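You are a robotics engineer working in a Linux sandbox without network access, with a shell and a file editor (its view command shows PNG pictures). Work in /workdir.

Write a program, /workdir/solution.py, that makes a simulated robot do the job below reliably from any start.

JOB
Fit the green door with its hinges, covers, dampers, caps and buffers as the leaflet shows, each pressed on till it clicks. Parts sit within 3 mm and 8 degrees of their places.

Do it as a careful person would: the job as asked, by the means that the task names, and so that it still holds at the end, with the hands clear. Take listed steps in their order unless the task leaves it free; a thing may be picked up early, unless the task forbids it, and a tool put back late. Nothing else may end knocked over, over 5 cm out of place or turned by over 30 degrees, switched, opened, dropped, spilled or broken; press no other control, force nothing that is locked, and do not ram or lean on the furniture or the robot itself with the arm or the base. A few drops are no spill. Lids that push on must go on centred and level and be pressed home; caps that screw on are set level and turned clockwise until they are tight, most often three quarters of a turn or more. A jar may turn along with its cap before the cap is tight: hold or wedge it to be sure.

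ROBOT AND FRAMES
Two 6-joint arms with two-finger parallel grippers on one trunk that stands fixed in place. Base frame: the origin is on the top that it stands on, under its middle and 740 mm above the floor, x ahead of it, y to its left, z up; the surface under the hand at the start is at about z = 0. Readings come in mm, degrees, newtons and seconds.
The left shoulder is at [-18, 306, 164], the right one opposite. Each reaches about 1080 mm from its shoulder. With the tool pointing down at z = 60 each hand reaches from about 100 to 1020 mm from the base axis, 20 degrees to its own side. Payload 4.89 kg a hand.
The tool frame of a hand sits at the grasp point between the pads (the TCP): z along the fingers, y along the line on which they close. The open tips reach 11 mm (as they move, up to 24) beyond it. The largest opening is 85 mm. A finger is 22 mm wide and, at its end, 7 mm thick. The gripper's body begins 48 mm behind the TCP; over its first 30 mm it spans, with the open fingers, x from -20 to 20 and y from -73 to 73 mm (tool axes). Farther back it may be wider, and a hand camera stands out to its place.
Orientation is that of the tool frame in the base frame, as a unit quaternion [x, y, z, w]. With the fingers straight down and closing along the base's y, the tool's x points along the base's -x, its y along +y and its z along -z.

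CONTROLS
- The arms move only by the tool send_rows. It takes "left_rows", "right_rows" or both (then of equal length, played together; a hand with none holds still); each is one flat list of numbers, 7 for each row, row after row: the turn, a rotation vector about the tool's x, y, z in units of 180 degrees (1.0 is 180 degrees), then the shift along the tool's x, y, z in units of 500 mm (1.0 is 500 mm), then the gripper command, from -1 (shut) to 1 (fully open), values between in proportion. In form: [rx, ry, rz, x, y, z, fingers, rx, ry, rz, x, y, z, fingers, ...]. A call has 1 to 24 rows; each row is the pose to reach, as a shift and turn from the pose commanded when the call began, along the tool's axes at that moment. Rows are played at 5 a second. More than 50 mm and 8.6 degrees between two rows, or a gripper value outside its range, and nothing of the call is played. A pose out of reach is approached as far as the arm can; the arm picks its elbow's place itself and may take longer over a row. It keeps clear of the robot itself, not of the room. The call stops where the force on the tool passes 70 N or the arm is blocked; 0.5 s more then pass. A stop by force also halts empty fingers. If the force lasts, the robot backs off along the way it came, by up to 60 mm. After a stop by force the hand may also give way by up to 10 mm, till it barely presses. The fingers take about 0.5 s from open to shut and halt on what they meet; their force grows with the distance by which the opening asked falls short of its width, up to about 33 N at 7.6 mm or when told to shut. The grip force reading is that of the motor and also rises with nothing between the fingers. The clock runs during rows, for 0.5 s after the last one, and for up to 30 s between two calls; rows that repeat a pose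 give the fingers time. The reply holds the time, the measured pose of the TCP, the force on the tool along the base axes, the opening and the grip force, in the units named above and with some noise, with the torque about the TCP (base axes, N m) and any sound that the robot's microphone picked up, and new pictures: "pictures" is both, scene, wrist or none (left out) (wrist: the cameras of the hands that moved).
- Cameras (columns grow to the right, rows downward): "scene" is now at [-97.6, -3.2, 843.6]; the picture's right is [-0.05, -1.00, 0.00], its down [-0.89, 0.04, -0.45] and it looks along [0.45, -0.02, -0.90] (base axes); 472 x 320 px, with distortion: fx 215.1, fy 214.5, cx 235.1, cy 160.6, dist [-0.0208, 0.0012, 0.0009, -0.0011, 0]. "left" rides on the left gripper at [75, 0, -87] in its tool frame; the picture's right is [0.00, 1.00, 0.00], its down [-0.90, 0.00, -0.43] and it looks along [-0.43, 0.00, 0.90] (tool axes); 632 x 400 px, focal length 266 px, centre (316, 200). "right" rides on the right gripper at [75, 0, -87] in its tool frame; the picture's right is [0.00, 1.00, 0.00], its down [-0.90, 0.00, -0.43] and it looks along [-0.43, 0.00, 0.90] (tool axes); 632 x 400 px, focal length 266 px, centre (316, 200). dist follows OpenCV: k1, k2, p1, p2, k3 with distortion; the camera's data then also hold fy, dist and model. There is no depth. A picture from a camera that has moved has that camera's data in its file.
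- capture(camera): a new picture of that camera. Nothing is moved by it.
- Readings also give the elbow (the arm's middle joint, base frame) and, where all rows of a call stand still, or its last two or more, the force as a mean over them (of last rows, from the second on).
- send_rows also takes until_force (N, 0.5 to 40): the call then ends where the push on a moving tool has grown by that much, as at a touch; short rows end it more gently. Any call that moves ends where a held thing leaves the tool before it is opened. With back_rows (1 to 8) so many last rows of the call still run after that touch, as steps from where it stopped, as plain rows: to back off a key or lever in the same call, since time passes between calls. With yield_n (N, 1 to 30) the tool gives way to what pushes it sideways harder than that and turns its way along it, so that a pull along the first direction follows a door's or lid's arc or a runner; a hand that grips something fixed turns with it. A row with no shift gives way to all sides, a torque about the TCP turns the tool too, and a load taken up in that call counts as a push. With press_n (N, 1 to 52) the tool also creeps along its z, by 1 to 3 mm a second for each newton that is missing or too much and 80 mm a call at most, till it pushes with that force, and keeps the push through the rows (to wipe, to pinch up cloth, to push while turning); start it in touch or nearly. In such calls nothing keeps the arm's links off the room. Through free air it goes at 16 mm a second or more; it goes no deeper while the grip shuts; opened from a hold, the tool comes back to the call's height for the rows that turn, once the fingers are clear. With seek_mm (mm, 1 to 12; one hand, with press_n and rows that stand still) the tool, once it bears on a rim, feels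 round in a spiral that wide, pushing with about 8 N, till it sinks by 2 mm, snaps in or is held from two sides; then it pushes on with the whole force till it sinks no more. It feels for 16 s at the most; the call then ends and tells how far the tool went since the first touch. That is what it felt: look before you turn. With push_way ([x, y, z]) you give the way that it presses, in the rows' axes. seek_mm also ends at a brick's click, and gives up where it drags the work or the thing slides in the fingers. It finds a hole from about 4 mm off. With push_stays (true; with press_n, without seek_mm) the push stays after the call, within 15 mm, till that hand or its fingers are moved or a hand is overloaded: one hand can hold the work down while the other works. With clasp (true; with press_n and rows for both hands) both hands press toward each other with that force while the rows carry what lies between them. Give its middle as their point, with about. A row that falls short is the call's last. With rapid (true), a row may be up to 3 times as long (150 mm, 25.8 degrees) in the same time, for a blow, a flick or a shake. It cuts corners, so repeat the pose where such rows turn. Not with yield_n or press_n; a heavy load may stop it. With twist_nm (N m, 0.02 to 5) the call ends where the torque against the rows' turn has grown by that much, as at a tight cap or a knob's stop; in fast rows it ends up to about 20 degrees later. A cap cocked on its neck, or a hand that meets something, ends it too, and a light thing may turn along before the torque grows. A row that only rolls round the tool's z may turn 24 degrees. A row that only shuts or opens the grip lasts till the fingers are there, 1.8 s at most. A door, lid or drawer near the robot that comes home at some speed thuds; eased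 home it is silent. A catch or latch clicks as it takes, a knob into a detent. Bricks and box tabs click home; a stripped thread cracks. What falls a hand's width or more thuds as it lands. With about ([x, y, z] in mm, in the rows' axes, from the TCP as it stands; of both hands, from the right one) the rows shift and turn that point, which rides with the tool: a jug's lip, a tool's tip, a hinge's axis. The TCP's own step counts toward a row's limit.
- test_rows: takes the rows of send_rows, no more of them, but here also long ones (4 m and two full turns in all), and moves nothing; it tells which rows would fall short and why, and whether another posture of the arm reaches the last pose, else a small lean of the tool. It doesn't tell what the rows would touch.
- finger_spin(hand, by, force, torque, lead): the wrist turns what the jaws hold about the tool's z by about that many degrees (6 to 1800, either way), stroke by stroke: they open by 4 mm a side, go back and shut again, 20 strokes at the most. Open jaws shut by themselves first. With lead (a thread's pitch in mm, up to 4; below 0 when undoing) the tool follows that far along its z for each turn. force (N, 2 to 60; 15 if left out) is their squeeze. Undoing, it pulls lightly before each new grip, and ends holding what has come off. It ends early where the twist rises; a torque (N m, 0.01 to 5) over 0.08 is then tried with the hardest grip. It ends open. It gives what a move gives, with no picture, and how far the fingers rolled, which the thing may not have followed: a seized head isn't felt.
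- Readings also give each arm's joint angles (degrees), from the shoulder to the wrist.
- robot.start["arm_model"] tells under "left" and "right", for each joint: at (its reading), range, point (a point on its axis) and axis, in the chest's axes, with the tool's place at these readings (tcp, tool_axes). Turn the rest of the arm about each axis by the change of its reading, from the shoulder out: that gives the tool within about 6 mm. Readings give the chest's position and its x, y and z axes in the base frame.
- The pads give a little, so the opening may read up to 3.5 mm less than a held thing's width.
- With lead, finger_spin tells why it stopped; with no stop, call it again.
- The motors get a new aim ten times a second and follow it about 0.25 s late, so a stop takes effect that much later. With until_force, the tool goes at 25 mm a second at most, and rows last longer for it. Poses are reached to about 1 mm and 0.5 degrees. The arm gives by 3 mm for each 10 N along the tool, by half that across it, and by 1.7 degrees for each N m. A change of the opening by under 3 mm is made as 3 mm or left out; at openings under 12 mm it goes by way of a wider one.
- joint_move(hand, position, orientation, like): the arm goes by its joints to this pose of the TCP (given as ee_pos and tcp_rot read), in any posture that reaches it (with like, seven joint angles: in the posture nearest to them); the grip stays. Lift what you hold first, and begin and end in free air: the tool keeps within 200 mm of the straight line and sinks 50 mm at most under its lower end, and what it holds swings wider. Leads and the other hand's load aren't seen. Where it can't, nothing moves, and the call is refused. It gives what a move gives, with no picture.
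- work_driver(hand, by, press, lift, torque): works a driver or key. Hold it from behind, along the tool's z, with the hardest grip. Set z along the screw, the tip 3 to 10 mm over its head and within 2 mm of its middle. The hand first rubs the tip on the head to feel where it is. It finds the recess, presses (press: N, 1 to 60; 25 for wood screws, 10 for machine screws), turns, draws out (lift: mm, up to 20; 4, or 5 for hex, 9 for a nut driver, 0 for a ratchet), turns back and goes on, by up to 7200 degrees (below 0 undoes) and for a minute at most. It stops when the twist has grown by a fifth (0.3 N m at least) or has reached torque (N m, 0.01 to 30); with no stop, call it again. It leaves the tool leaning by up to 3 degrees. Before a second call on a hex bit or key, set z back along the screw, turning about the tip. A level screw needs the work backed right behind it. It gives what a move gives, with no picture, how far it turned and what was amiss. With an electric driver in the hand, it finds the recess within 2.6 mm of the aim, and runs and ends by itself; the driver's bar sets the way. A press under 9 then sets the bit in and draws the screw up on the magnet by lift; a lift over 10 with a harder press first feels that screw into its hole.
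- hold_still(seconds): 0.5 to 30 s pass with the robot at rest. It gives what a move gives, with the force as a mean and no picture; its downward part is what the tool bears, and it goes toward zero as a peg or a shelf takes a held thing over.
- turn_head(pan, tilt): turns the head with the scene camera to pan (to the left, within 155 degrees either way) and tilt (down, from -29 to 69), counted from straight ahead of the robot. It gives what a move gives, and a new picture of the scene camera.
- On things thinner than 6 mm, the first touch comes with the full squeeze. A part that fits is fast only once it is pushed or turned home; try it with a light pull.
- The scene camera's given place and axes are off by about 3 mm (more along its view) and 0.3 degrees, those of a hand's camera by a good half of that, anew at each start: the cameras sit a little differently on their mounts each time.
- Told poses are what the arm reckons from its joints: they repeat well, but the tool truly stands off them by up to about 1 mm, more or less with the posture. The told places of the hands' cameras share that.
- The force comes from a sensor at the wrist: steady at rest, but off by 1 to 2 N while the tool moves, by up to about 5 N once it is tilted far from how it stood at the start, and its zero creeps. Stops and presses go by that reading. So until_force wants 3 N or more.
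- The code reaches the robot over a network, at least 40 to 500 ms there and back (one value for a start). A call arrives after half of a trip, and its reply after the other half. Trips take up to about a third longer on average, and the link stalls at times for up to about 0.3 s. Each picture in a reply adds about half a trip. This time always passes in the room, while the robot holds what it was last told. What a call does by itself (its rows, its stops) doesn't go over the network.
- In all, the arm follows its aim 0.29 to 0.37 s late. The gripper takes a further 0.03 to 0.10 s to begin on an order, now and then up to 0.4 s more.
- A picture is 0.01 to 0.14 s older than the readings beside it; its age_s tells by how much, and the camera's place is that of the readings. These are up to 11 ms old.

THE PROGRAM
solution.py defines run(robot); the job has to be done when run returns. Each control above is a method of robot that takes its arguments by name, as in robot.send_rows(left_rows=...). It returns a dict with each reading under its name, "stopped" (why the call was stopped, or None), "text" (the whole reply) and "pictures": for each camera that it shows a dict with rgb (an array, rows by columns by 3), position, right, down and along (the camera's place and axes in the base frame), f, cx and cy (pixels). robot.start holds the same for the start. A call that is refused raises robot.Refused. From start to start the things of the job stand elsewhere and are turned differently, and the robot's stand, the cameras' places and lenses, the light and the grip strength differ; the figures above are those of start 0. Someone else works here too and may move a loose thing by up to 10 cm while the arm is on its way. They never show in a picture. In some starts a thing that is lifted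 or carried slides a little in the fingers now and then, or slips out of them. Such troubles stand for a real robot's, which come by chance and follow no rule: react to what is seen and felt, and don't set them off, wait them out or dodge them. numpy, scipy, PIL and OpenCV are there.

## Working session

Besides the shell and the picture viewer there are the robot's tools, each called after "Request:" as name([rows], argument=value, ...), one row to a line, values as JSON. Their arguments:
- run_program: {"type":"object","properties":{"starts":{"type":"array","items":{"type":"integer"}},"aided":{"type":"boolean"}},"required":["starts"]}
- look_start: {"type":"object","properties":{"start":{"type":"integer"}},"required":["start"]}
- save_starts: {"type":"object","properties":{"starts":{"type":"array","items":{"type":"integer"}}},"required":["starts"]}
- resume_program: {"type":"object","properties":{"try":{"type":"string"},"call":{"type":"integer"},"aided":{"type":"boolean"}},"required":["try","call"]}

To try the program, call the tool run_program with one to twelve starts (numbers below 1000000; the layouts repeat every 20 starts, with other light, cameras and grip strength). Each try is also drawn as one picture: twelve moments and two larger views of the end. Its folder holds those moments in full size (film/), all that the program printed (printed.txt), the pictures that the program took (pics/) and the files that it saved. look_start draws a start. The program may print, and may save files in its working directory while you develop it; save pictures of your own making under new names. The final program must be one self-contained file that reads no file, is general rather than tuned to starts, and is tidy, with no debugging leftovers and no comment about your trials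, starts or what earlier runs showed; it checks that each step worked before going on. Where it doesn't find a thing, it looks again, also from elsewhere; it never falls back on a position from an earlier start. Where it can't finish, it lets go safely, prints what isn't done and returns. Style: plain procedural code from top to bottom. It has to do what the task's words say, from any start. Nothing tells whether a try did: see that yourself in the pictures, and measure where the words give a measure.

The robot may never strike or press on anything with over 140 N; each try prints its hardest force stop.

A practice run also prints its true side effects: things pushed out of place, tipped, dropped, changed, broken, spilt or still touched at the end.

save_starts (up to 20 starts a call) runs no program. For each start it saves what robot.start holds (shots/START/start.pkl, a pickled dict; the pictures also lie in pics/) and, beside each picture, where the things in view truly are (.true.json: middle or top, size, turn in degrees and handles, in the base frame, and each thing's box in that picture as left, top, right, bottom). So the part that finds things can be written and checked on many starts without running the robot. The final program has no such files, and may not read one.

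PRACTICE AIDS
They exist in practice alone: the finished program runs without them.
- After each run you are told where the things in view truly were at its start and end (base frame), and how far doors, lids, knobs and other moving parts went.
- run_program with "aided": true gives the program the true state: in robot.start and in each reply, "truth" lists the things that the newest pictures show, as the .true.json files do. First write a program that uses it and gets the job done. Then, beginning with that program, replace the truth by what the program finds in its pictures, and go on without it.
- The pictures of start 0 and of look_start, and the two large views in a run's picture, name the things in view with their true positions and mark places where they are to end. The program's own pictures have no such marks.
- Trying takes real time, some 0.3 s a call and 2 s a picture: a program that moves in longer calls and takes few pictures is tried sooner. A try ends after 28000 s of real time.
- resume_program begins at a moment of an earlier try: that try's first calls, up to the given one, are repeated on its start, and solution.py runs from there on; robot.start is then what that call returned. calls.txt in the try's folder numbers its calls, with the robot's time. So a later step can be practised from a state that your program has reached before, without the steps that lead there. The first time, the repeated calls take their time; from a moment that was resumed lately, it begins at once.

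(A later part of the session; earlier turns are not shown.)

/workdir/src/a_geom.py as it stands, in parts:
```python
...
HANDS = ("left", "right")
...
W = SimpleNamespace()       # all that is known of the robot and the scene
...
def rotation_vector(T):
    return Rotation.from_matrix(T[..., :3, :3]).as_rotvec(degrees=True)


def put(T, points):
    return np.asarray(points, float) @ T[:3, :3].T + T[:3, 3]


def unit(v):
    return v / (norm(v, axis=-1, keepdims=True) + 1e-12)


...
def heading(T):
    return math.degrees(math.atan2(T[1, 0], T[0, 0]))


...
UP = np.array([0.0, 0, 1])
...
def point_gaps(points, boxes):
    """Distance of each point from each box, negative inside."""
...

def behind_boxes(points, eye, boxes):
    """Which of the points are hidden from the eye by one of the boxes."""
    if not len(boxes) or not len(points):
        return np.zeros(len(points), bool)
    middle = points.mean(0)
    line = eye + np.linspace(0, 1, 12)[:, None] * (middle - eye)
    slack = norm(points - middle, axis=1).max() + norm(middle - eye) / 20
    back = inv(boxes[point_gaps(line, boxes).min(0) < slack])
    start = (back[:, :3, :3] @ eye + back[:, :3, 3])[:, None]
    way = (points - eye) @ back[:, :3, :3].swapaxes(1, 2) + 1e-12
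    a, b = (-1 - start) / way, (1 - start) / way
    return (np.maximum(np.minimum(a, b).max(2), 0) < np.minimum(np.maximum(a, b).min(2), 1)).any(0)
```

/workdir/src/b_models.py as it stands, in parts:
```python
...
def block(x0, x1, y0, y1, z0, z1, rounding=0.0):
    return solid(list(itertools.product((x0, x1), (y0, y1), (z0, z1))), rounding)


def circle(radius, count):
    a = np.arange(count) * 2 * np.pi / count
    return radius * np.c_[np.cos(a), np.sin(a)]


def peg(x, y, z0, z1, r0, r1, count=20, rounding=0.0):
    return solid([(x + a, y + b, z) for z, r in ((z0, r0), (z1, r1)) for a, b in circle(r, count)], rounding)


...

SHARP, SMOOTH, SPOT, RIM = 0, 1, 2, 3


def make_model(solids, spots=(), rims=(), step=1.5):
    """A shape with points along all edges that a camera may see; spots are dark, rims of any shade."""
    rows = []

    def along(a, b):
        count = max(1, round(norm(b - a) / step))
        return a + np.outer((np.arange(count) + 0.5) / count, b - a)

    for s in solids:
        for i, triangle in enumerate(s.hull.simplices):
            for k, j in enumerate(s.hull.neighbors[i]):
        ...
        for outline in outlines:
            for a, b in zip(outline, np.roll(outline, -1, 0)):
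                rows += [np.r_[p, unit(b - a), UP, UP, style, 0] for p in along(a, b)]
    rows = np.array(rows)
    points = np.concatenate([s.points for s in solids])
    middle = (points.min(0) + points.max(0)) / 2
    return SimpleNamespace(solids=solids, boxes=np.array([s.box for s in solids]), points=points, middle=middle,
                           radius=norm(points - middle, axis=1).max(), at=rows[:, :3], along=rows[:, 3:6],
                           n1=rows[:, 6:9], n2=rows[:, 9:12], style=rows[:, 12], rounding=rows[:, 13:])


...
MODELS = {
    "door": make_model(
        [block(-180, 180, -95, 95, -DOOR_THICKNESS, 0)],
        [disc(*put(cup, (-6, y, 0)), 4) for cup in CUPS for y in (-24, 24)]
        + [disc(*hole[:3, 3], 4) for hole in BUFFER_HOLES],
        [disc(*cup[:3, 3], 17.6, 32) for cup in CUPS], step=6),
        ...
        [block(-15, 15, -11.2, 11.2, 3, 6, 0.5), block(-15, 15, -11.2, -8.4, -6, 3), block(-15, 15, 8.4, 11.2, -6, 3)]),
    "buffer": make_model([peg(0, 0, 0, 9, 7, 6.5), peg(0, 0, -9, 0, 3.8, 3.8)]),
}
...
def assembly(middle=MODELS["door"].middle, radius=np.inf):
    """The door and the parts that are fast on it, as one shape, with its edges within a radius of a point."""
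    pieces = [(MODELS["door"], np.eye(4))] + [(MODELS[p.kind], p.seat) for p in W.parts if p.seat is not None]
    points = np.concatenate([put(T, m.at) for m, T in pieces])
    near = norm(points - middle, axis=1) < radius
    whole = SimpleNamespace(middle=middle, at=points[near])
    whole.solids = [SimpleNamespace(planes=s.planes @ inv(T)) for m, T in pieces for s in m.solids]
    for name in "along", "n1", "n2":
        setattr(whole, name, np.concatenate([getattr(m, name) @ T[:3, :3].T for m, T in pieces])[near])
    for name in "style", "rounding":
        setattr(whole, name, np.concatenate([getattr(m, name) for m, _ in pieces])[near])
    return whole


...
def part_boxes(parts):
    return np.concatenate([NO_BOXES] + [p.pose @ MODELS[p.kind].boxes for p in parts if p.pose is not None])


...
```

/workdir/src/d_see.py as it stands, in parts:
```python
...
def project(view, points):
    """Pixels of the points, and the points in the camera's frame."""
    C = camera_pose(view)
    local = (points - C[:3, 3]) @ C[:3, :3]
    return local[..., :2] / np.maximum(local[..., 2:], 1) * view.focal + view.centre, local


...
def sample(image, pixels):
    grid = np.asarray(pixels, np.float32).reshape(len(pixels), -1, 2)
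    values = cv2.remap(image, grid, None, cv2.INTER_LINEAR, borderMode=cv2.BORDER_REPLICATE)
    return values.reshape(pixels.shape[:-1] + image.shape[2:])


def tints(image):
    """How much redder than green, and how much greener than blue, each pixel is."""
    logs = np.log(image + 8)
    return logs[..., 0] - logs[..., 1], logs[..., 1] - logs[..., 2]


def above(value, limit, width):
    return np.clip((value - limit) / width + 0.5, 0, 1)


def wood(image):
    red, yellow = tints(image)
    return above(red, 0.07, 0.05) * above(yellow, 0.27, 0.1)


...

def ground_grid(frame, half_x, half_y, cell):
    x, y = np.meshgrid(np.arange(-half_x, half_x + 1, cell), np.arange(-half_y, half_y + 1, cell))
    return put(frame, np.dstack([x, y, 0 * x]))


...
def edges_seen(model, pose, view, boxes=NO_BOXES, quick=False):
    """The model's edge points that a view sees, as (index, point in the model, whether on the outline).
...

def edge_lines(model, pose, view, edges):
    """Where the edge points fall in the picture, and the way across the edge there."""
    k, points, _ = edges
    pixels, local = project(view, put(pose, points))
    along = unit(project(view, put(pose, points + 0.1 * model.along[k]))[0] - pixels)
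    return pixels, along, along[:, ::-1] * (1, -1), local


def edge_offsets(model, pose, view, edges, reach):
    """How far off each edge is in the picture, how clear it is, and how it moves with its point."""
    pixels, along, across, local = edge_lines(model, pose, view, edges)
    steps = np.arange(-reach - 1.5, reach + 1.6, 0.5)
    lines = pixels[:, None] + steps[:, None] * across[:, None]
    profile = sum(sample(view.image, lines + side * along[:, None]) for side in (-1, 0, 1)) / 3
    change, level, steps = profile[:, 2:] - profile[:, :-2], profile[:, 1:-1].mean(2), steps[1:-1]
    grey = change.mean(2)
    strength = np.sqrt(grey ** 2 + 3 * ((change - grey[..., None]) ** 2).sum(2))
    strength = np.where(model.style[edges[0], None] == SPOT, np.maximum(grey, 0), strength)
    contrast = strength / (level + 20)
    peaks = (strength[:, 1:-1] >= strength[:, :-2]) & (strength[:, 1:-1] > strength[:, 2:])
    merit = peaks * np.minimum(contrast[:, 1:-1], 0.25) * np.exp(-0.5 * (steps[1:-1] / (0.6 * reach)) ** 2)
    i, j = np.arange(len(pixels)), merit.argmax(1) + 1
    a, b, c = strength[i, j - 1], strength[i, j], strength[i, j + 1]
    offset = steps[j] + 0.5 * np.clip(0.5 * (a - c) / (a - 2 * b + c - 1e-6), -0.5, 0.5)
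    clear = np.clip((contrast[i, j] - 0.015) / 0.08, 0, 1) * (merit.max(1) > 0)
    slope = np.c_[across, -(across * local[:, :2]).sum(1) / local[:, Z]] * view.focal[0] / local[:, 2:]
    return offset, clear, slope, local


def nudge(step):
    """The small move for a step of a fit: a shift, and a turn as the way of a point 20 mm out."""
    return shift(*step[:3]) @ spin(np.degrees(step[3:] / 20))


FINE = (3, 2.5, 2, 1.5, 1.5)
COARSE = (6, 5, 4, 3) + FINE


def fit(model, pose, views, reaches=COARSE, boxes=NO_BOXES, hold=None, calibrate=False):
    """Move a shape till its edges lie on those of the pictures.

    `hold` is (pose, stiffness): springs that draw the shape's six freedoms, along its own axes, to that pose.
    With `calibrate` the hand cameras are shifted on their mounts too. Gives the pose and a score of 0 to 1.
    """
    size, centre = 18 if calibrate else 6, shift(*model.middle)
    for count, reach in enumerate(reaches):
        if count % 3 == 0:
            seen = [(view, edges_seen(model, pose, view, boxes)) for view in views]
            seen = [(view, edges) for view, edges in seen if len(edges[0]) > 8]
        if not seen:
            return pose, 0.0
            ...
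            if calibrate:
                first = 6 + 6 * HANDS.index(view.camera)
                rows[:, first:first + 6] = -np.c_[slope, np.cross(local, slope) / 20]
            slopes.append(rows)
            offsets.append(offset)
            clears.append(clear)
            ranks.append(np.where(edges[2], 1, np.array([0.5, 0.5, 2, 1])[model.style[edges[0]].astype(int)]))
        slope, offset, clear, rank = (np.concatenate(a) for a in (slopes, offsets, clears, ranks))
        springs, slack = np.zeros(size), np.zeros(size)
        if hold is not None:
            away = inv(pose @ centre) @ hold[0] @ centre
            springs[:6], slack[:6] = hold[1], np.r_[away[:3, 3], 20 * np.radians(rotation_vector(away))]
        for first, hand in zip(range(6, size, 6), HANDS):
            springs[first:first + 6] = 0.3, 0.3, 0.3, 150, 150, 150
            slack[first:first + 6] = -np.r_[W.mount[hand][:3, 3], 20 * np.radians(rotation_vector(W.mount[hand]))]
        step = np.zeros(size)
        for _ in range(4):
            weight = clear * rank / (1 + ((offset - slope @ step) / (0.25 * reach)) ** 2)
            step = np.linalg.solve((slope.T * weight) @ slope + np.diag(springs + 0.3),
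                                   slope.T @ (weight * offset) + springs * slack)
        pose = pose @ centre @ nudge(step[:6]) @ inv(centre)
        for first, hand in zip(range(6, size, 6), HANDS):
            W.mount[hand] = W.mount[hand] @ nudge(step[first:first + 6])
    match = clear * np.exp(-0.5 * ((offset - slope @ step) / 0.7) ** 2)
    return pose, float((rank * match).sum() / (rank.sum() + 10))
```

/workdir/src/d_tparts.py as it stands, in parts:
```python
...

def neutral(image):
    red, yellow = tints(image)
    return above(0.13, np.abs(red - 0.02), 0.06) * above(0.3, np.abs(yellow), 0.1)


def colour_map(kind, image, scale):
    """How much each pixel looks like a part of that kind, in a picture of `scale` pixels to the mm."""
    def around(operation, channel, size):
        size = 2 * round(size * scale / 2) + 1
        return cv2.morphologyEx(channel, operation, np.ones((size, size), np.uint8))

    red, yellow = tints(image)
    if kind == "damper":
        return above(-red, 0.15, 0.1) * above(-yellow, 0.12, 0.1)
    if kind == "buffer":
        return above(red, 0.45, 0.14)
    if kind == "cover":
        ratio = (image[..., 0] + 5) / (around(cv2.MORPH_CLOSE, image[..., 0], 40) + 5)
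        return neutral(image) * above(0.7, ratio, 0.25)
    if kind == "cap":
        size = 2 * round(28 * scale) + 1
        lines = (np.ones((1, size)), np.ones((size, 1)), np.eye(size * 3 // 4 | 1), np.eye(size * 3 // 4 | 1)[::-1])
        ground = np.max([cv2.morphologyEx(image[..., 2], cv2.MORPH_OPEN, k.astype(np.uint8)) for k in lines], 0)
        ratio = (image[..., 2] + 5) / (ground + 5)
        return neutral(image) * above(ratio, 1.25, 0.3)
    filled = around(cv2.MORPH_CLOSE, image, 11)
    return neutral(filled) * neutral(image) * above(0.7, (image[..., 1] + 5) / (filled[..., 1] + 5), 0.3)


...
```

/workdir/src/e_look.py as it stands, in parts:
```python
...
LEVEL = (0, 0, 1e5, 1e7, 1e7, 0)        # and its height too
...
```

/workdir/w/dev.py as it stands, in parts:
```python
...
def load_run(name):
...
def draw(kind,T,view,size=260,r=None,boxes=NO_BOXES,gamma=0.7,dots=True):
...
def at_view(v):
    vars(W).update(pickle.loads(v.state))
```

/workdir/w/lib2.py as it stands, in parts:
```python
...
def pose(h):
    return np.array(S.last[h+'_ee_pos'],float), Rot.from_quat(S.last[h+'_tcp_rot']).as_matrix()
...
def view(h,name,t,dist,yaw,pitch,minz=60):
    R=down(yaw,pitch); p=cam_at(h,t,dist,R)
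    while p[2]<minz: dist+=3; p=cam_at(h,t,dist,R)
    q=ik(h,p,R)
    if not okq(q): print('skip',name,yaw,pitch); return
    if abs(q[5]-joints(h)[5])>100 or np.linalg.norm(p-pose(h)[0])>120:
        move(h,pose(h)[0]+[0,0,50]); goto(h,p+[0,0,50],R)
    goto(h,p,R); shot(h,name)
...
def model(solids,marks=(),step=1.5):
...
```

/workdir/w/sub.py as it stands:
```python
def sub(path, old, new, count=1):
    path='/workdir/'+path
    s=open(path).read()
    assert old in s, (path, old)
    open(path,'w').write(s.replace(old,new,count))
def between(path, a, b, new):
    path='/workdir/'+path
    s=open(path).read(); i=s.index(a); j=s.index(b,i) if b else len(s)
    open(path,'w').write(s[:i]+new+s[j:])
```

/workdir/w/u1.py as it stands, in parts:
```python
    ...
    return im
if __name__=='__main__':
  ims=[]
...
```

```bash
cd /workdir && grep -v "no place" runs/014_start6/log.txt | cut -c1-200 | grep -v "plan_leave None" | grep -v "== buffer.*setbacks [2-9]" | head -230
```

```text
Setback: the right arm did not get where it was sent: it fell short.
  [187 c78 v34] calibrate 0.50 door [306.4 82.8 31.7][5.8 -0. -2.2] rise 1.0
  [187 c78 v34] take_stock hin[ 360. -203.   21.] hin[231. 360.  21.] cov[ 221. -213.   12.] cov[500. 444.  11.] dam[ 276. -266.   20.] dam[335. 378.  20.] cap[516. 346.  12.] cap[ 217. -113.   15.] b
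 == hinge c78 t187 setbacks 0
  [232 c83 v36] inspect hinge r [353.2 -171.4  24.9][-78.1 16.4  2.2] moved 0.6 m0.43
  [232 c83 v36] plan_carry hinge to seat c10 r w16/36 t3 at [26.  0. 35.] room 0 -> r w16/28 t13 at [26.  0. 35.] room 0 [414. 166.] cpu 1
  [255 c91 v37] come_down r short 0.6
  [257 c92 v37] close_on o16.0 f[2. 1. 2.]
  [269 c97 v38] check_hand 0.44 o16.0 d[1.4 0.2 -0.6][0.  3.4 -0.]
  [269 c97 v38] track_door 0.47 d[-0. -0.1 0.][-0. -0. 0.]
  [269 c97 v38] plan_leave r w17/29 t16 at [21. -0. 37.] room 0
  [269 c97 v38] hold_door None
  [274 c101 v40] check_hand 0.45 o16.0 d[0. -0.3 -0.1][0. -0.1 -0.]
  [274 c101 v40] track_door 0.67 d[0.2 -0.3 -0.][-0. 0. 0.]
  [274 c101 v40] plan_leave r w17/29 t16 at [21.  0. 37.] room 0
  [285 c106 v40] come_down r short 1.8
  [292 c111 v41] hold_door None
  [298 c114 v41] come_down r short 2.3
  [307 c119 v41] press 0.3->-1.3 f[-4. -2. 20.] clicks 1
  [311 c122 v42] confirm hinge DONE clicked True
 == hinge c122 t311 setbacks 0
  [319 c126 v44] inspect hinge l [228.2 327.6 24.3][86.4 16.1 -0.5] moved 1.0 m0.45
  [319 c126 v44] plan_carry hinge to seat c25 r w16/36 t1 at [27.  0. 30.] room 0 -> r w16/28 t13 at [27.  0. 30.] room 0 [185. 143.] cpu 0
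  [351 c134 v46] inspect hinge r [229.1 327.7 24.][86.3 16. -0.6] moved 1.0 m0.45
  [366 c141 v47] come_down r short 0.4
  [368 c142 v47] close_on o16.0 f[ 0. -0.  0.]
  [374 c146 v48] check_hand 0.41 o16.0 d[0.7 -0.4 -1.4][-0.  3.2 0.]
  [374 c146 v48] track_door 0.49 d[0.3 0.3 0.][-0. -0. 0.]
  [374 c146 v48] plan_leave r w17/29 t16 at [25.  0. 33.] room 0
  [394 c153 v48] come_down l short 4.6
  [397 c154 v48] hold_door (([60.2, 39.6,  0.4]), ([-4.,  4., 16.]))
  [401 c158 v50] check_hand 0.41 o16.0 d[-0.1 0.1 -0.][-0. 0. 0.]
  [401 c158 v50] track_door 0.60 d[-0.3 0.2 0.][0.1 0. 0.]
  [401 c158 v50] plan_leave r w17/29 t16 at [25.  0. 33.] room 0
  [411 c163 v50] come_down r short 2.4
  [426 c172 v51] come_down r short 2.3
  [434 c177 v51] press 0.3->-1.0 f[-0. -6. 22.] clicks 1
  [442 c182 v52] confirm hinge DONE clicked True
 == cover c182 t442 setbacks 0
  [450 c186 v54] inspect cover r [220.7 -213.3  12.1][90. -7.2 -2.4] moved 0.6 m0.67
  [450 c186 v54] plan_carry cover to seat c21 l w69/85 t8 at [-0.  0. 15.] room 2 -> l w69/81 t2 at [-0.  0. 15.] room 0 [415. 158.] cpu 1
  [463 c191 v56] inspect cover l [220.2 -213.9  10.7][89.8 2.7 -1.6] moved 4.0 m0.78
  [478 c197 v57] come_down l short 0.2
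  [480 c198 v57] close_on o68.8 f[-0.  0.  0.]
  [492 c203 v58] check_hand 0.81 o68.8 d[1. 0.3 1.5][-0. -7.7 -0.]
  [492 c203 v58] track_door 0.50 d[-0.8 -0.9 0.][0.1 0. 0.]
Setback: the cover or the door has shifted.
 == cover c203 t492 setbacks 1
  [492 c204 v59] check_hand 0.81 o68.8 d[0.1 0.1 -0.1][-0.  0.1 -0.]
  [492 c204 v59] plan_leave l w70/82 t2 at [ 1. -0. 13.] room 0
  [495 c206 v60] check_hand 0.79 o68.8 d[0.3 0.2 -0.2][-0.  0.2 -0.]
  [506 c211 v60] come_down l short 2.1
 == cover c213 t510 setbacks 1
  [521 c218 v62] inspect cover r [306.5 88.7 36.4][-119.5  6.5  1.1] moved 4.5 m0.67
  [521 c218 v62] plan_carry cover to seat c9 l w69/85 t7 at [-0.  0. 15.] room 1 -> l w69/81 t2 at [-0.  0. 15.] room 0 [414. 158.] cpu 0
  [531 c223 v64] inspect cover l [307.1 89.5 38.1][60.5 -7.3 -1.2] moved 2.2 m0.59
  [549 c230 v65] come_down l short 0.6
  [551 c231 v65] close_on o68.8 f[-0.  0.  3.]
  [557 c235 v66] check_hand 0.66 o68.8 d[-0.1 0.5 -0.1][0.  0.1 -0.]
  [557 c235 v66] track_door 0.53 d[-0.1 -0.1 -0.][0. 0. -0.]
  [557 c235 v66] hold_door None
  [561 c239 v68] check_hand 0.68 o68.8 d[0.1 0.6 0.][0.  0.1 -0.]
  [561 c239 v68] track_door 0.47 d[0.1 0. -0.][-0.1 -0. -0.]
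  [570 c244 v68] come_down l short 8.8
  <c245> stopped in row 3 (left hand): it sank and bears again, or is held from two sides; the commanded pose is now the measured one | time_s: 580.0 left_ee_pos: [410.3, 157.7, 54.2] left_tcp_rot: [0
  [580 c245 v68] feel_in moved [-2.3 -0.8 -2.6]
  [590 c251 v68] press 5.2->2.1 f[-4.  4. 22.] clicks 1
  [598 c257 v69] confirm cover DONE clicked True
 == cover c257 t598 setbacks 0
  [605 c261 v71] inspect cover l [500.4 443.7 10.8][89.2 0.6 2.5] moved 0.9 m0.75
  [605 c261 v71] plan_carry cover to seat c20 l w23/43 t3 at [  0. -24.  22.] room 0 -> l w23/35 t2 at [  0. -24.  22.] room 0 [185. 134.] cpu 0
  [628 c270 v72] come_down l short 0.7
  [630 c271 v72] close_on o22.8 f[0. 0. 0.]
  [641 c276 v73] check_hand 0.76 o22.8 d[0.1 0. -0.][0. -0.  0.2]
Setback: the door is not where it was.
 == cover c276 t641 setbacks 1
  [674 c293 v80] search_door [303.4 81.  31.7][5.5 0. -2.1]
  [674 c294 v81] check_hand 0.85 o22.8 d[-0.4 1.9 -2.7][0. -0.  2.1]
  [674 c294 v81] plan_leave l w24/36 t3 at [  0. -24.  27.] room 0
  [685 c297 v82] check_hand 0.86 o22.8 d[0.6 0.1 0.][-0. -0. -0.1]
Setback: the door is not where it was.
 == cover c297 t685 setbacks 2
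  [715 c312 v89] search_door [303.3 81.  31.7][5.5 0. -2.1]
  [715 c313 v90] check_hand 0.65 o22.8 d[0.4 -0.  0.][-0. -0.  0.1]
  [715 c313 v90] plan_leave l w24/36 t3 at [ -1. -24.  27.] room 0
  [721 c315 v91] check_hand 0.86 o22.8 d[-0.5 0.  0.][0. -0. -0.1]
  [721 c315 v91] track_door 0.42 d[-0.8 -0.5 -0.][0. -0. -0.]
  [732 c321 v91] come_down r short 3.5
  [735 c322 v91] hold_door (([60.2, 19.7, -0.8]), ([-3., -4., 16.]))
  [738 c326 v93] check_hand 0.80 o22.8 d[0.2 -0.3 -0.2][0. -0. -0.]
  [738 c326 v93] track_door 0.45 d[-0.  0.1 -0.][0.1 -0.  0.]
  [748 c331 v93] come_down l short -0.1
  [754 c334 v93] press -0.2->-5.1 f[5. 2. 8.] clicks 1
  [766 c342 v94] confirm cover DONE clicked True
 == damper c342 t766 setbacks 0
  [774 c346 v96] inspect damper r [272.7 -270.7  19.2][-123.7  2.8  -1.1] moved 1.0 m0.71
  [774 c346 v96] plan_carry damper to seat c9 r w23/43 t12 at [-4.  0. 19.] room 0 -> r w23/35 t13 at [-4.  0. 19.] room 0 [407. 199.] cpu 1
  [796 c354 v97] come_down r short 0.6
  [798 c355 v97] close_on o23.2 f[ 0.  0. -1.]
  [811 c360 v98] check_hand 0.72 o23.2 d[1.3 0.1 0.6][0. 0.1 0.]
  [811 c360 v98] track_door 0.62 d[0.7 0.1 0.][0.1 0. 0.]
  [811 c360 v98] hold_door None
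  [816 c364 v100] check_hand 0.65 o23.2 d[-0.1 -0. -0.2][0. -0. 0.]
  [816 c364 v100] track_door 0.55 d[0. -0.3 -0.][-0. 0. 0.]
  [826 c369 v100] come_down r short 1.0
  [831 c372 v100] press 1.0->-0.3 f[-4. -4. 14.] clicks 1
  [840 c378 v101] confirm damper DONE clicked True
 == damper c378 t840 setbacks 0
  [850 c382 v103] inspect damper l [332.3 383.1 18.8][117.8  0.7  2.3] moved 1.5 m0.71
  [850 c382 v103] plan_carry damper to seat c12 l w23/43 t14 at [-4.  0. 19.] room 0 -> l w23/35 t13 at [-4.  0. 19.] room 0 [179. 176.] cpu 0
  [871 c390 v104] come_down l short -0.0
  [873 c391 v104] close_on o22.8 f[1. 1. 0.]
  [882 c395 v105] check_hand 0.64 o22.8 d[0.1 0.3 -0.][-0.  0.2 -0.]
  [882 c395 v105] track_door 0.52 d[-0.7 -0.1 -0.][-0.3 -0. -0.]
  [894 c401 v105] come_down r short 3.3
  [897 c402 v105] hold_door (([60.3, 19.5, -1. ]), ([-3., -4., 16.]))
  [901 c406 v107] check_hand 0.68 o22.8 d[0.2 0. 0.2][-0.  0.1 -0.]
  [901 c406 v107] track_door 0.47 d[0.2 0.1 -0.][0.2 0. -0.]
  [910 c410 v107] come_down l short 1.6
  [915 c413 v107] press 0.6->-0.5 f[-4.  5. 14.] clicks 1
  [926 c420 v108] confirm damper DONE clicked True
 == cap c420 t926 setbacks 0
  [938 c424 v110] inspect cap l [516.4 345.5 12.1][180. -27.1 -0.6] moved 1.1 m0.79
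  [938 c424 v110] plan_carry cap to seat c12 l w22/42 t12 at [ 8.  0. 20.] room 0 -> l w22/34 t17 at [ 8.  0. 20.] room 0 [404. 233.] cpu 1
  [949 c428 v111] come_down l short -0.2
  [951 c429 v111] close_on o22.4 f[1. 0. 1.]
  [958 c433 v112] check_hand 0.72 o22.4 d[-0.4 0.8 0.5][0. 2.5 0.]
  [958 c433 v112] track_door 0.60 d[-1.1 -1.1 0.][-0.3 0.  0.]
  [972 c439 v112] come_down r short 3.7
  [974 c440 v112] hold_door (([-60.4, -60.2,  -0.5]), ([-4., -4., 16.]))
  [978 c444 v114] check_hand 0.70 o22.4 d[0.1 -0.2 -0.1][-0. -0.1 0.]
  [978 c444 v114] track_door 0.62 d[-0.1 -0.1 -0.][0.1 0. 0.]
  [988 c449 v114] come_down l short 2.6
  [993 c452 v114] press 1.6->0.1 f[-4. -1.  9.] clicks 1
  [1004 c459 v115] confirm cap DONE clicked True
 == cap c459 t1004 setbacks 0
  [1012 c463 v117] inspect cap r [217.6 -113.1  15.2][-135.8  -0.3  0.2] moved 1.1 m0.79
  [1012 c463 v117] plan_carry cap to seat c19 r w22/42 t0 at [-0.  0. 20.] room 0 -> r w22/34 t2 at [-0.  0. 20.] room 0 [175. 209.] cpu 1
  [1027 c470 v118] come_down r short -0.0
  [1029 c471 v118] close_on o22.4 f[-0. -1. -1.]
  [1043 c476 v119] check_hand 0.63 o22.4 d[0.1 -0.4 -0.1][-0.  0.1 -0.]
  [1043 c476 v119] track_door 0.60 d[1.3 1.9 0.][0.2 0. 0.]
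  [1060 c481 v119] come_down l short 4.8
  [1063 c482 v119] hold_door (([100.2,  20. ,   0.5]), ([-3.,  2., 16.]))
  [1066 c486 v121] check_hand 0.57 o22.4 d[0.1 0.3 0.][-0. 0. -0.]
  [1066 c486 v121] track_door 0.57 d[-0.8 -0.1 0.][0. -0. 0.]
  [1072 c488 v121] come_down r short 1.1
  [1089 c499 v121] press 1.1->-1.2 f[-2.  1. 22.] clicks 0
  [1110 c511 v122] come_down r short 2.0
  [1128 c522 v122] press -0.6->-1.6 f[-2.  0. 24.] clicks 0
Setback: a cap is not where it was thought to be.
 == cap c532 t1148 setbacks 1
  [1167 c540 v129] search_part [377.8 226.3 56.4][91.9 4.9 30.3]
Setback: a cap is not where it was thought to be.
 == cap c544 t1179 setbacks 2
  [1230 c576 v147] search_part [166.9 213.6 32.1][96.3 3.3 4.1]
  [1239 c580 v149] inspect cap l [174.9 210.3 45.2][95.5 2.8 -1.2] moved 17.0 m0.56
  [1256 c587 v149] come_down r short 3.4
  [1259 c588 v149] hold_door (([-20.1, -39. ,  -0.9]), ([-4., -1., 18.]))
  [1263 c590 v149] come_down l short 1.6
  [1270 c594 v149] press -0.4->-1.0 f[ 1. -1. 11.] clicks 1
  [1276 c599 v150] confirm cap DONE clicked True
 == buffer c599 t1276 setbacks 0
  [1284 c603 v152] inspect buffer l [474.9 392.  15.9][9.3 -88.2 178.4] moved 2.9 m0.56
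  [1284 c603 v152] plan_carry buffer to seat NONE cpu 13
  [1284 c603 v152] plan_carry buffer ASIDE c68 l w14/34 t2 at [20.  0. 11.] room 0 -> r w8/20 t1 at [-20.   0. -15.] room 0 [345.  70.] HANDOVER cpu 5
  [1314 c610 v153] come_down l short 0.3
  [1316 c611 v153] close_on o13.2 f[-0. -0.  1.]
  [1328 c616 v154] check_hand 0.53 o13.2 d[-3.2 -0.2 1.8][0. -0.5 -0.]
  [1344 c623 v155] come_down r short -0.2
Setback: the fingers did not shut rightly on the buffer.
  [1350 c627 v156] check_hand 0.64 o13.2 d[-3. -0.2 1.9][0. -0.2 -0.]
  [1350 c628 v157] check_hand 0.65 o13.2 d[0. -0. 0.][-0. -0. -0.]
  [1350 c629 v158] check_hand 0.65 o13.2 d[0. -0. 0.][-0. -0. -0.]
  [1350 c630 v159] check_hand 0.65 o13.2 d[0. -0. 0.][-0. -0. -0.]
  [1350 c631 v160] check_hand 0.65 o13.2 d[-0. 0. 0.][-0. -0. -0.]
  [1350 c632 v161] check_hand 0.66 o13.2 d[-0. -0. 0.][-0. -0. -0.]
  [1350 c633 v162] check_hand 0.65 o13.2 d[-0. 0. 0.][-0. -0. -0.]
  [1350 c634 v163] check_hand 0.65 o13.2 d[-0. -0. 0.][-0. -0. -0.]
 == buffer c634 t1350 setbacks 10
  [1350 c635 v164] check_hand 0.65 o13.2 d[-0. -0. 0.][-0. -0. -0.]
 == buffer c635 t1350 setbacks 11
  [1350 c636 v165] check_hand 0.64 o13.2 d[-0. -0. -0.][-0. -0. -0.]
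 == buffer c636 t1350 setbacks 12
  [1350 c637 v166] check_hand 0.65 o13.2 d[-0. 0. 0.][-0. -0. -0.]
 == buffer c637 t1350 setbacks 13
  [1350 c638 v167] check_hand 0.65 o13.2 d[-0. 0. 0.][-0. -0. -0.]
 == buffer c638 t1350 setbacks 14
  [1350 c639 v168] check_hand 0.66 o13.2 d[-0. 0. 0.][-0. -0. -0.]
 == buffer c639 t1350 setbacks 15
  [1350 c640 v169] check_hand 0.65 o13.2 d[-0. 0. 0.][-0. -0. -0.]
 == buffer c640 t1350 setbacks 16
  [1350 c641 v170] check_hand 0.65 o13.2 d[-0. 0. 0.][-0. -0. -0.]
Not fitted: buffer, buffer.
dev: sim 1365.2 real 2155 cpu 150 views 171
```

```bash
cd /workdir && cat w/mont.py | head -20; cat > w/v1.py <<'P'
exec(open('/workdir/w/dev.py').read())
views,log=load_run('014_start6')
ims=[]
for n in (53,54,55,56,61,62,63,64):
    v=views[n]; at_view(views[n+1 if n%2==0 else n+2])
    p=min((p for p in W.parts if p.kind=='cover' and p.pose is not None and p.seat is None),key=lambda p:norm(project(v,p.pose[:3,3])[0]-v.centre))
    ims.append(draw('cover',p.pose,v,size=380,gamma=0.5))
im=np.vstack([np.hstack(ims[:4]),np.hstack(ims[4:])])
cv2.imwrite('/tmp/o.png',im[...,::-1])
P
python3 w/v1.py
```

```text
import sys,pickle,numpy as np
from PIL import Image
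def mont(ims,cols,out,scale=1):
    ims=[Image.fromarray(i) if isinstance(i,np.ndarray) else i for i in ims]
    if scale!=1: ims=[i.resize((int(i.width*scale),int(i.height*scale)),Image.LANCZOS) for i in ims]
    w=max(i.width for i in ims);h=max(i.height for i in ims)
    W=Image.new('RGB',(cols*w,-(-len(ims)//cols)*h))
    for k,i in enumerate(ims): W.paste(i,((k%cols)*w,(k//cols)*h))
    W.save(out)
```

View /tmp/o.png

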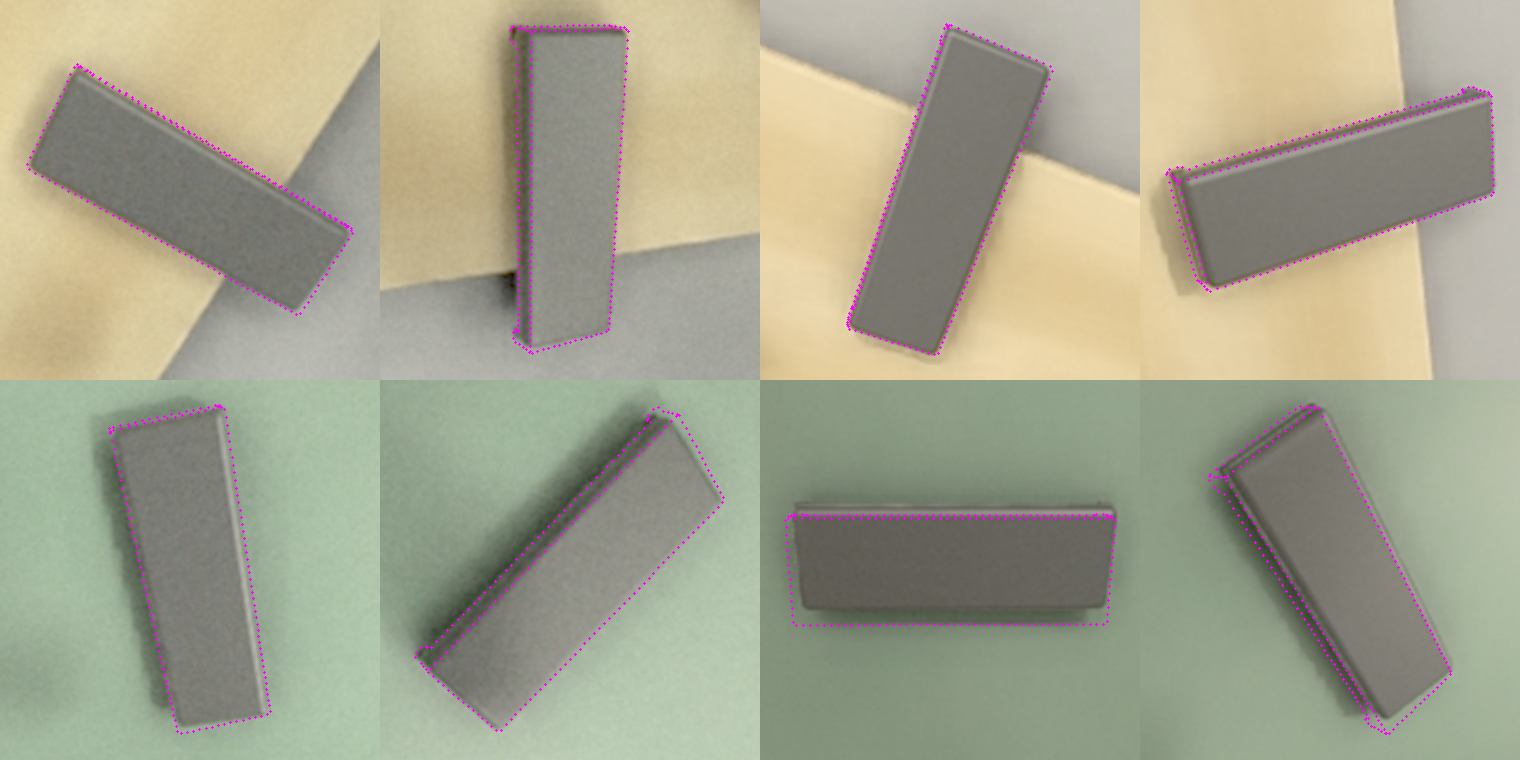

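```bash
cd /workdir && cat > w/v2.py <<'P'
exec(open('/workdir/w/dev.py').read())
def overlay(model,pose,v,boxes):
    e=edges_seen(model,pose,v,boxes); off,clear,_,_=edge_offsets(model,pose,v,e,1.5)
    m=clear*np.exp(-0.5*(off/0.7)**2)
    im=(255*(v.rgb/255.)**0.7).astype(np.uint8).copy()
    for p,g in zip(project(v,put(pose,e[1]))[0],m): cv2.circle(im,tuple(int(round(x)) for x in p),1,(0,0,255) if g>0.5 else (255,0,0),-1)
    return im
if __name__=='__main__':
  ims=[]
  for run,ns in (('014_start5',(52,41)),('014_start6',(73,82))):
    views,log=load_run(run)
    for n in ns:
        v=views[n]; at_view(v)
        whole,loose=assembly(),part_boxes(p for p in W.parts if p.seat is None)
        pose,score=fit(whole,W.door,[v],(12,9)+COARSE,loose,(W.door,LEVEL))
        print(n,score,(inv(W.door)@pose)[:3,3],heading(inv(W.door)@pose))
        ims.append(overlay(whole,pose,v,loose))
  cv2.imwrite('/tmp/o.png',np.vstack([np.hstack(ims[:2]),np.hstack(ims[2:])])[...,::-1])
P
python3 w/v2.py
```

```text
52 0.38576054251880604 [0.03 0.31 0.  ] -0.005469371548173348
41 0.47500205081094254 [-0.44 -0.18  0.  ] 0.021037310711692535
73 0.2768970633434075 [-0.18 -1.11 -0.  ] -0.23992106281425316
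82 0.23223528239331354 [ 0.87 -2.97 -0.  ] -1.0819191201878409
```

View /tmp/o.png

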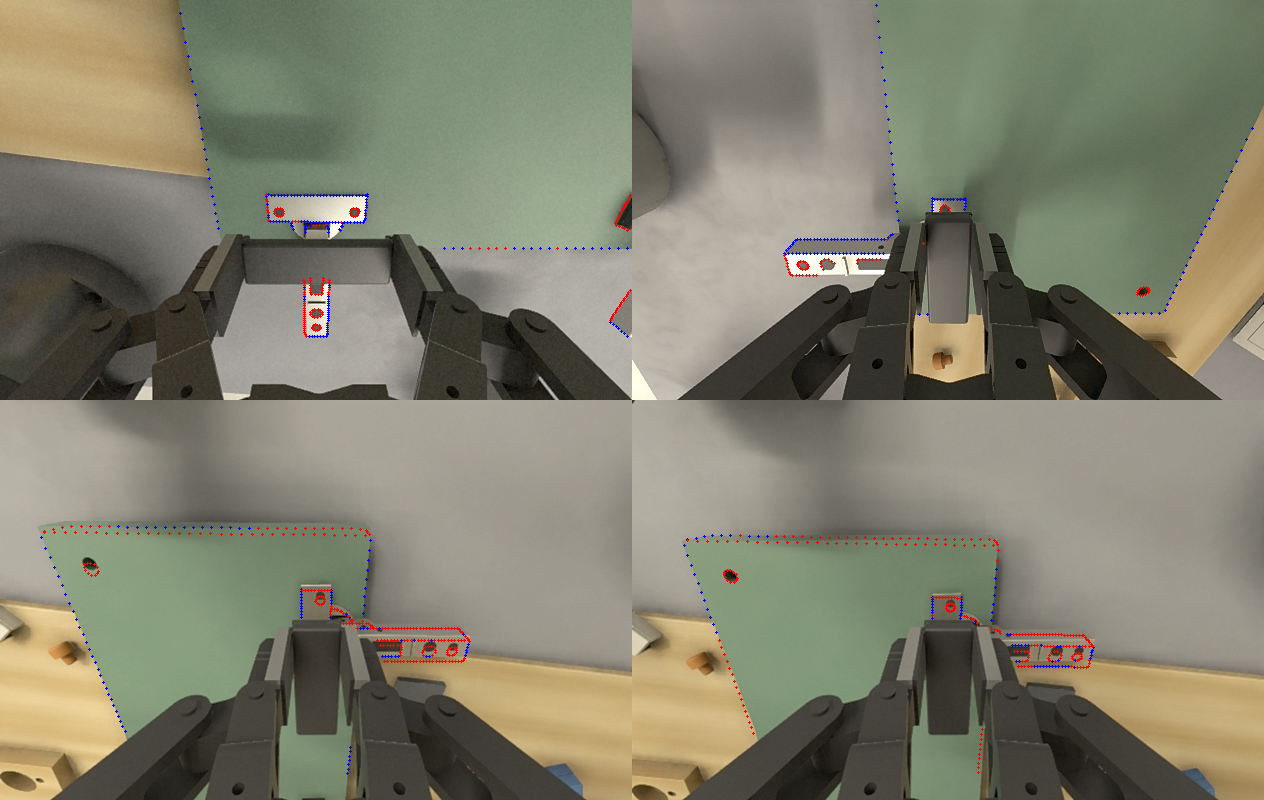

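```bash
cd /workdir && cat > w/v3.py <<'P'
exec(open('/workdir/w/dev.py').read())
views,log=load_run('014_start5')
for n in (52,41):
    v=views[n]; at_view(v)
    whole=assembly()
    e=edges_seen(whole,W.door,v); k=whole.style[e[0]]==SPOT
    e=tuple(a[k] for a in e)
    pixels,along,across,local=edge_lines(whole,W.door,v,e)
    steps=np.arange(-3,3.1,1)
    print(sample(v.image,pixels[:,None]+steps[:,None]*across[:,None]).mean(2).mean(0))
    off,clear,_,_=edge_offsets(whole,W.door,v,e,1.5); print(off.mean(),off.std(),clear.mean())
P
python3 w/v3.py; grep -rn "np.maximum(grey, 0)\|minimum(grey\|-grey" --include=*.py . | head; ls -d .git 2>/dev/null
```

```text
[193.01 194.08 185.93 139.99  81.17  58.01  57.92]
-1.8085776665393496 0.7369713595263766 0.0050718035
[186.94 188.71 182.58 143.57  77.56  56.54  57.81]
-1.5556607492268086 1.2504108836191667 0.042307183
./src/d_see.py:174:    strength = np.where(model.style[edges[0], None] == SPOT, np.maximum(grey, 0), strength)
./solution.py:815:    strength = np.where(model.style[edges[0], None] == SPOT, np.maximum(grey, 0), strength)
./runs/014_start6/solution.py:815:    strength = np.where(model.style[edges[0], None] == SPOT, np.maximum(grey, 0), strength)
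./runs/014_start5/solution.py:815:    strength = np.where(model.style[edges[0], None] == SPOT, np.maximum(grey, 0), strength)
./runs/008_start0/solution.py:748:    strength = np.where(model.style[edges[0], None] == SPOT, np.maximum(grey, 0), strength)
./runs/008_start3/solution.py:748:    strength = np.where(model.style[edges[0], None] == SPOT, np.maximum(grey, 0), strength)
./runs/009_start8/solution.py:753:    strength = np.where(model.style[edges[0], None] == SPOT, np.maximum(grey, 0), strength)
./runs/011_start1/solution.py:807:    strength = np.where(model.style[edges[0], None] == SPOT, np.maximum(grey, 0), strength)
./runs/013_start7/solution.py:807:    strength = np.where(model.style[edges[0], None] == SPOT, np.maximum(grey, 0), strength)
./runs/008_start1/solution.py:748:    strength = np.where(model.style[edges[0], None] == SPOT, np.maximum(grey, 0), strength)
```

```bash
cd /workdir && cp -r src /tmp/src_014 && cat > /tmp/e2.py <<'P'
exec(open('/workdir/w/sub.py').read())
# geometry
sub('src/a_geom.py','''def behind_boxes(points, eye, boxes):''','''def crossings(starts, ways, boxes):
    """After what multiple of its way each ray enters each box and leaves it."""
    back = inv(boxes)
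    start = starts @ back[:, :3, :3].swapaxes(1, 2) + back[:, None, :3, 3]
    way = ways @ back[:, :3, :3].swapaxes(1, 2) + 1e-12
    a, b = (-1 - start) / way, (1 - start) / way
    return np.minimum(a, b).max(2), np.maximum(a, b).min(2)


def clearances(points, boxes):
    """How high each point is over the boxes below it; it may seem to be sunk into one a little."""
    enter, leave = crossings(points, -UP[None], boxes)
    return np.where((enter < leave) & (enter > -4), enter, 99).min(0)


def behind_boxes(points, eye, boxes):''')
between('src/a_geom.py','''    back = inv(boxes[point_gaps(line''',None,'''    enter, leave = crossings(eye[None], points - eye, boxes[point_gaps(line, boxes).min(0) < slack])
    return (np.maximum(enter, 0) < np.minimum(leave, 1)).any(0)
''')
# models
sub('src/b_models.py','''SHARP, SMOOTH, SPOT, RIM = 0, 1, 2, 3
''','''SHARP, SMOOTH, SPOT, RIM = range(4)
GREY, GREEN, WOOD, BLUE, RED = range(5)
''')
sub('src/b_models.py','def make_model(solids, spots','def make_model(hue, solids, spots')
sub('src/b_models.py','rounding=rows[:, 13:])','rounding=rows[:, 13:],\n                           hue=np.full(len(rows), hue))')
sub('src/b_models.py','''make_model(
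        [block(-180''','''make_model(
        GREEN,
        [block(-180''')
sub('src/b_models.py','''make_model(
        [block(-400''','''make_model(
        WOOD,
        [block(-400''')
sub('src/b_models.py','''make_model(
        [block(-18, 1''','''make_model(
        GREY,
        [block(-18, 1''')
sub('src/b_models.py','''make_model(
        [block(-11.5''','''make_model(
        GREY,
        [block(-11.5''')
sub('src/b_models.py','''make_model(
        [block(-14''','''make_model(
        BLUE,
        [block(-14''')
sub('src/b_models.py','''make_model(
        [block(-15''','''make_model(
        GREY,
        [block(-15''')
sub('src/b_models.py','make_model([peg(0, 0, 0, 9','make_model(RED, [peg(0, 0, 0, 9')
sub('src/b_models.py','for name in "style", "rounding":','for name in "style", "rounding", "hue":')
# colours
sub('src/d_see.py','''def wood(image):''','''def neutral(image):
    red, yellow = tints(image)
    return above(0.13, np.abs(red - 0.02), 0.06) * above(0.3, np.abs(yellow), 0.1)


def blue(image):
    red, yellow = tints(image)
    return above(-red, 0.15, 0.1) * above(-yellow, 0.12, 0.1)


def rusty(image):
    return above(tints(image)[0], 0.45, 0.14)


def wood(image):''')
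sub('src/d_see.py','''def ground_grid(''','''HUES = {GREY: neutral, GREEN: green, WOOD: wood, BLUE: blue, RED: rusty}


def ground_grid(''')
between('src/d_tparts.py','def neutral(image):','def colour_map','')
between('src/d_tparts.py','''    red, yellow = tints(image)
    if kind == "damper"''','''    if kind == "cover":''','''    if kind in ("damper", "buffer"):
        return HUES[MODELS[kind].hue[0]](image)
''')
between('src/d_see.py','def edge_lines','def nudge','''def edge_lines(model, pose, view, edges):
    """Where the edge points fall in the picture, and the way along the edge and outward across it."""
    k, points, outline = edges
    pixels, local = project(view, put(pose, points))
    along, out = (unit(project(view, put(pose, points + 0.1 * way))[0] - pixels)
                  for way in (model.along[k], model.n1[k] + model.n2[k]))
    across = along[:, ::-1] * (-1, 1)
    return pixels, along, np.where((outline & ((across * out).sum(1) < 0))[:, None], -across, across), local


def edge_offsets(model, pose, view, edges, reach):
    """How far off each edge is in the picture, how clear it is, and how it moves with its point."""
    k, _, outline = edges
    pixels, along, across, local = edge_lines(model, pose, view, edges)
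    steps = np.arange(-reach - 2.5, reach + 2.6, 0.5)
    lines = pixels[:, None] + steps[:, None] * across[:, None]
    profile = sum(sample(view.image, lines + side * along[:, None]) for side in (-1, 0, 1)) / 3
    change, level, steps = profile[:, 4:-2] - profile[:, 2:-4], profile[:, 3:-3].mean(2), steps[4:-4]
    grey = change.mean(2)
    strength = np.sqrt(grey ** 2 + 3 * ((change - grey[..., None]) ** 2).sum(2))
    strength = np.where(model.style[k, None] == SPOT, np.maximum(grey, 0), strength)
    contrast = (strength / (level + 20))[:, 1:-1]
    like = np.ones(profile.shape[:2])
    for hue in np.unique(model.hue[k]):
        rows = outline & (model.hue[k] == hue)
        like[rows] = HUES[hue](profile[rows])
    drop = like[:, :-8] - like[:, 8:]
    trust = (0.3 + 0.7 * like[:, :-8]) * np.maximum(0.4, 1 - 0.6 * (drop.max(1, keepdims=True) - drop))
    peaks = (strength[:, 1:-1] >= strength[:, :-2]) & (strength[:, 1:-1] > strength[:, 2:])
    merit = peaks * trust * np.minimum(contrast, 0.25) * np.exp(-0.5 * (steps / (0.6 * reach)) ** 2)
    i, j = np.arange(len(pixels)), merit.argmax(1)
    a, b, c = strength[i, j], strength[i, j + 1], strength[i, j + 2]
    offset = steps[j] + 0.5 * np.clip(0.5 * (a - c) / (a - 2 * b + c - 1e-6), -0.5, 0.5)
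    clear = np.clip((contrast[i, j] - 0.015) / 0.08, 0, 1) * np.sqrt(trust[i, j]) * (merit.max(1) > 0)
    slope = np.c_[across, -(across * local[:, :2]).sum(1) / local[:, Z]] * view.focal[0] / local[:, 2:]
    return offset, clear, slope, local


''')
sub('src/d_see.py','hold=None, calibrate=False):','hold=None, axes=None, calibrate=False):')
sub('src/d_see.py','''    `hold` is (pose, stiffness): springs that draw the shape's six freedoms, along its own axes, to that pose.
''','''    `hold` is (pose, stiffness): springs that draw the shape's six freedoms to that pose, along its own axes or
    those of the pose `axes`.
''')
between('src/d_see.py','        springs, slack = np.zeros(size)','        pose = pose @ centre @ nudge','''        springs, slack = np.diag(np.r_[np.zeros(6), np.tile(np.repeat((0.3, 150), 3), 2)][:size]), np.zeros(size)
        if hold is not None:
            away = inv(pose @ centre) @ hold[0] @ centre
            ways = np.kron(np.eye(2), np.eye(3) if axes is None else pose[:3, :3].T @ axes[:3, :3])
            springs[:6, :6] = (ways * hold[1]) @ ways.T
            slack[:6] = np.r_[away[:3, 3], 20 * np.radians(rotation_vector(away))]
        for first, hand in zip(range(6, size, 6), HANDS):
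            slack[first:first + 6] = -np.r_[W.mount[hand][:3, 3], 20 * np.radians(rotation_vector(W.mount[hand]))]
        step = np.zeros(size)
        for _ in range(4):
            weight = clear * rank / (1 + ((offset - slope @ step) / (0.25 * reach)) ** 2)
            step = np.linalg.solve((slope.T * weight) @ slope + springs + 0.3 * np.eye(size),
                                   slope.T @ (weight * offset) + springs @ slack)
''')
P
python3 /tmp/e2.py && python3 w/v3.py && python3 w/v2.py
```

```text
[ 57.92  58.01  81.17 139.99 185.93 194.08 193.01]
-0.2995009874975949 0.3867689080642102 0.96875
[ 57.81  56.54  77.56 143.57 182.58 188.71 186.94]
-0.28011262461543085 0.3546704158296134 1.0
52 0.6645184990168794 [0.01 0.28 0.  ] 0.005184829528807509
41 0.8431920430414485 [-0.42 -0.21  0.  ] 6.702986837657805e-05
73 0.7055915392176453 [-3.64 -1.13 -0.  ] -0.23590031583167773
82 0.7219012074896668 [-0.88 -0.32 -0.  ] 0.023465733585058556
```

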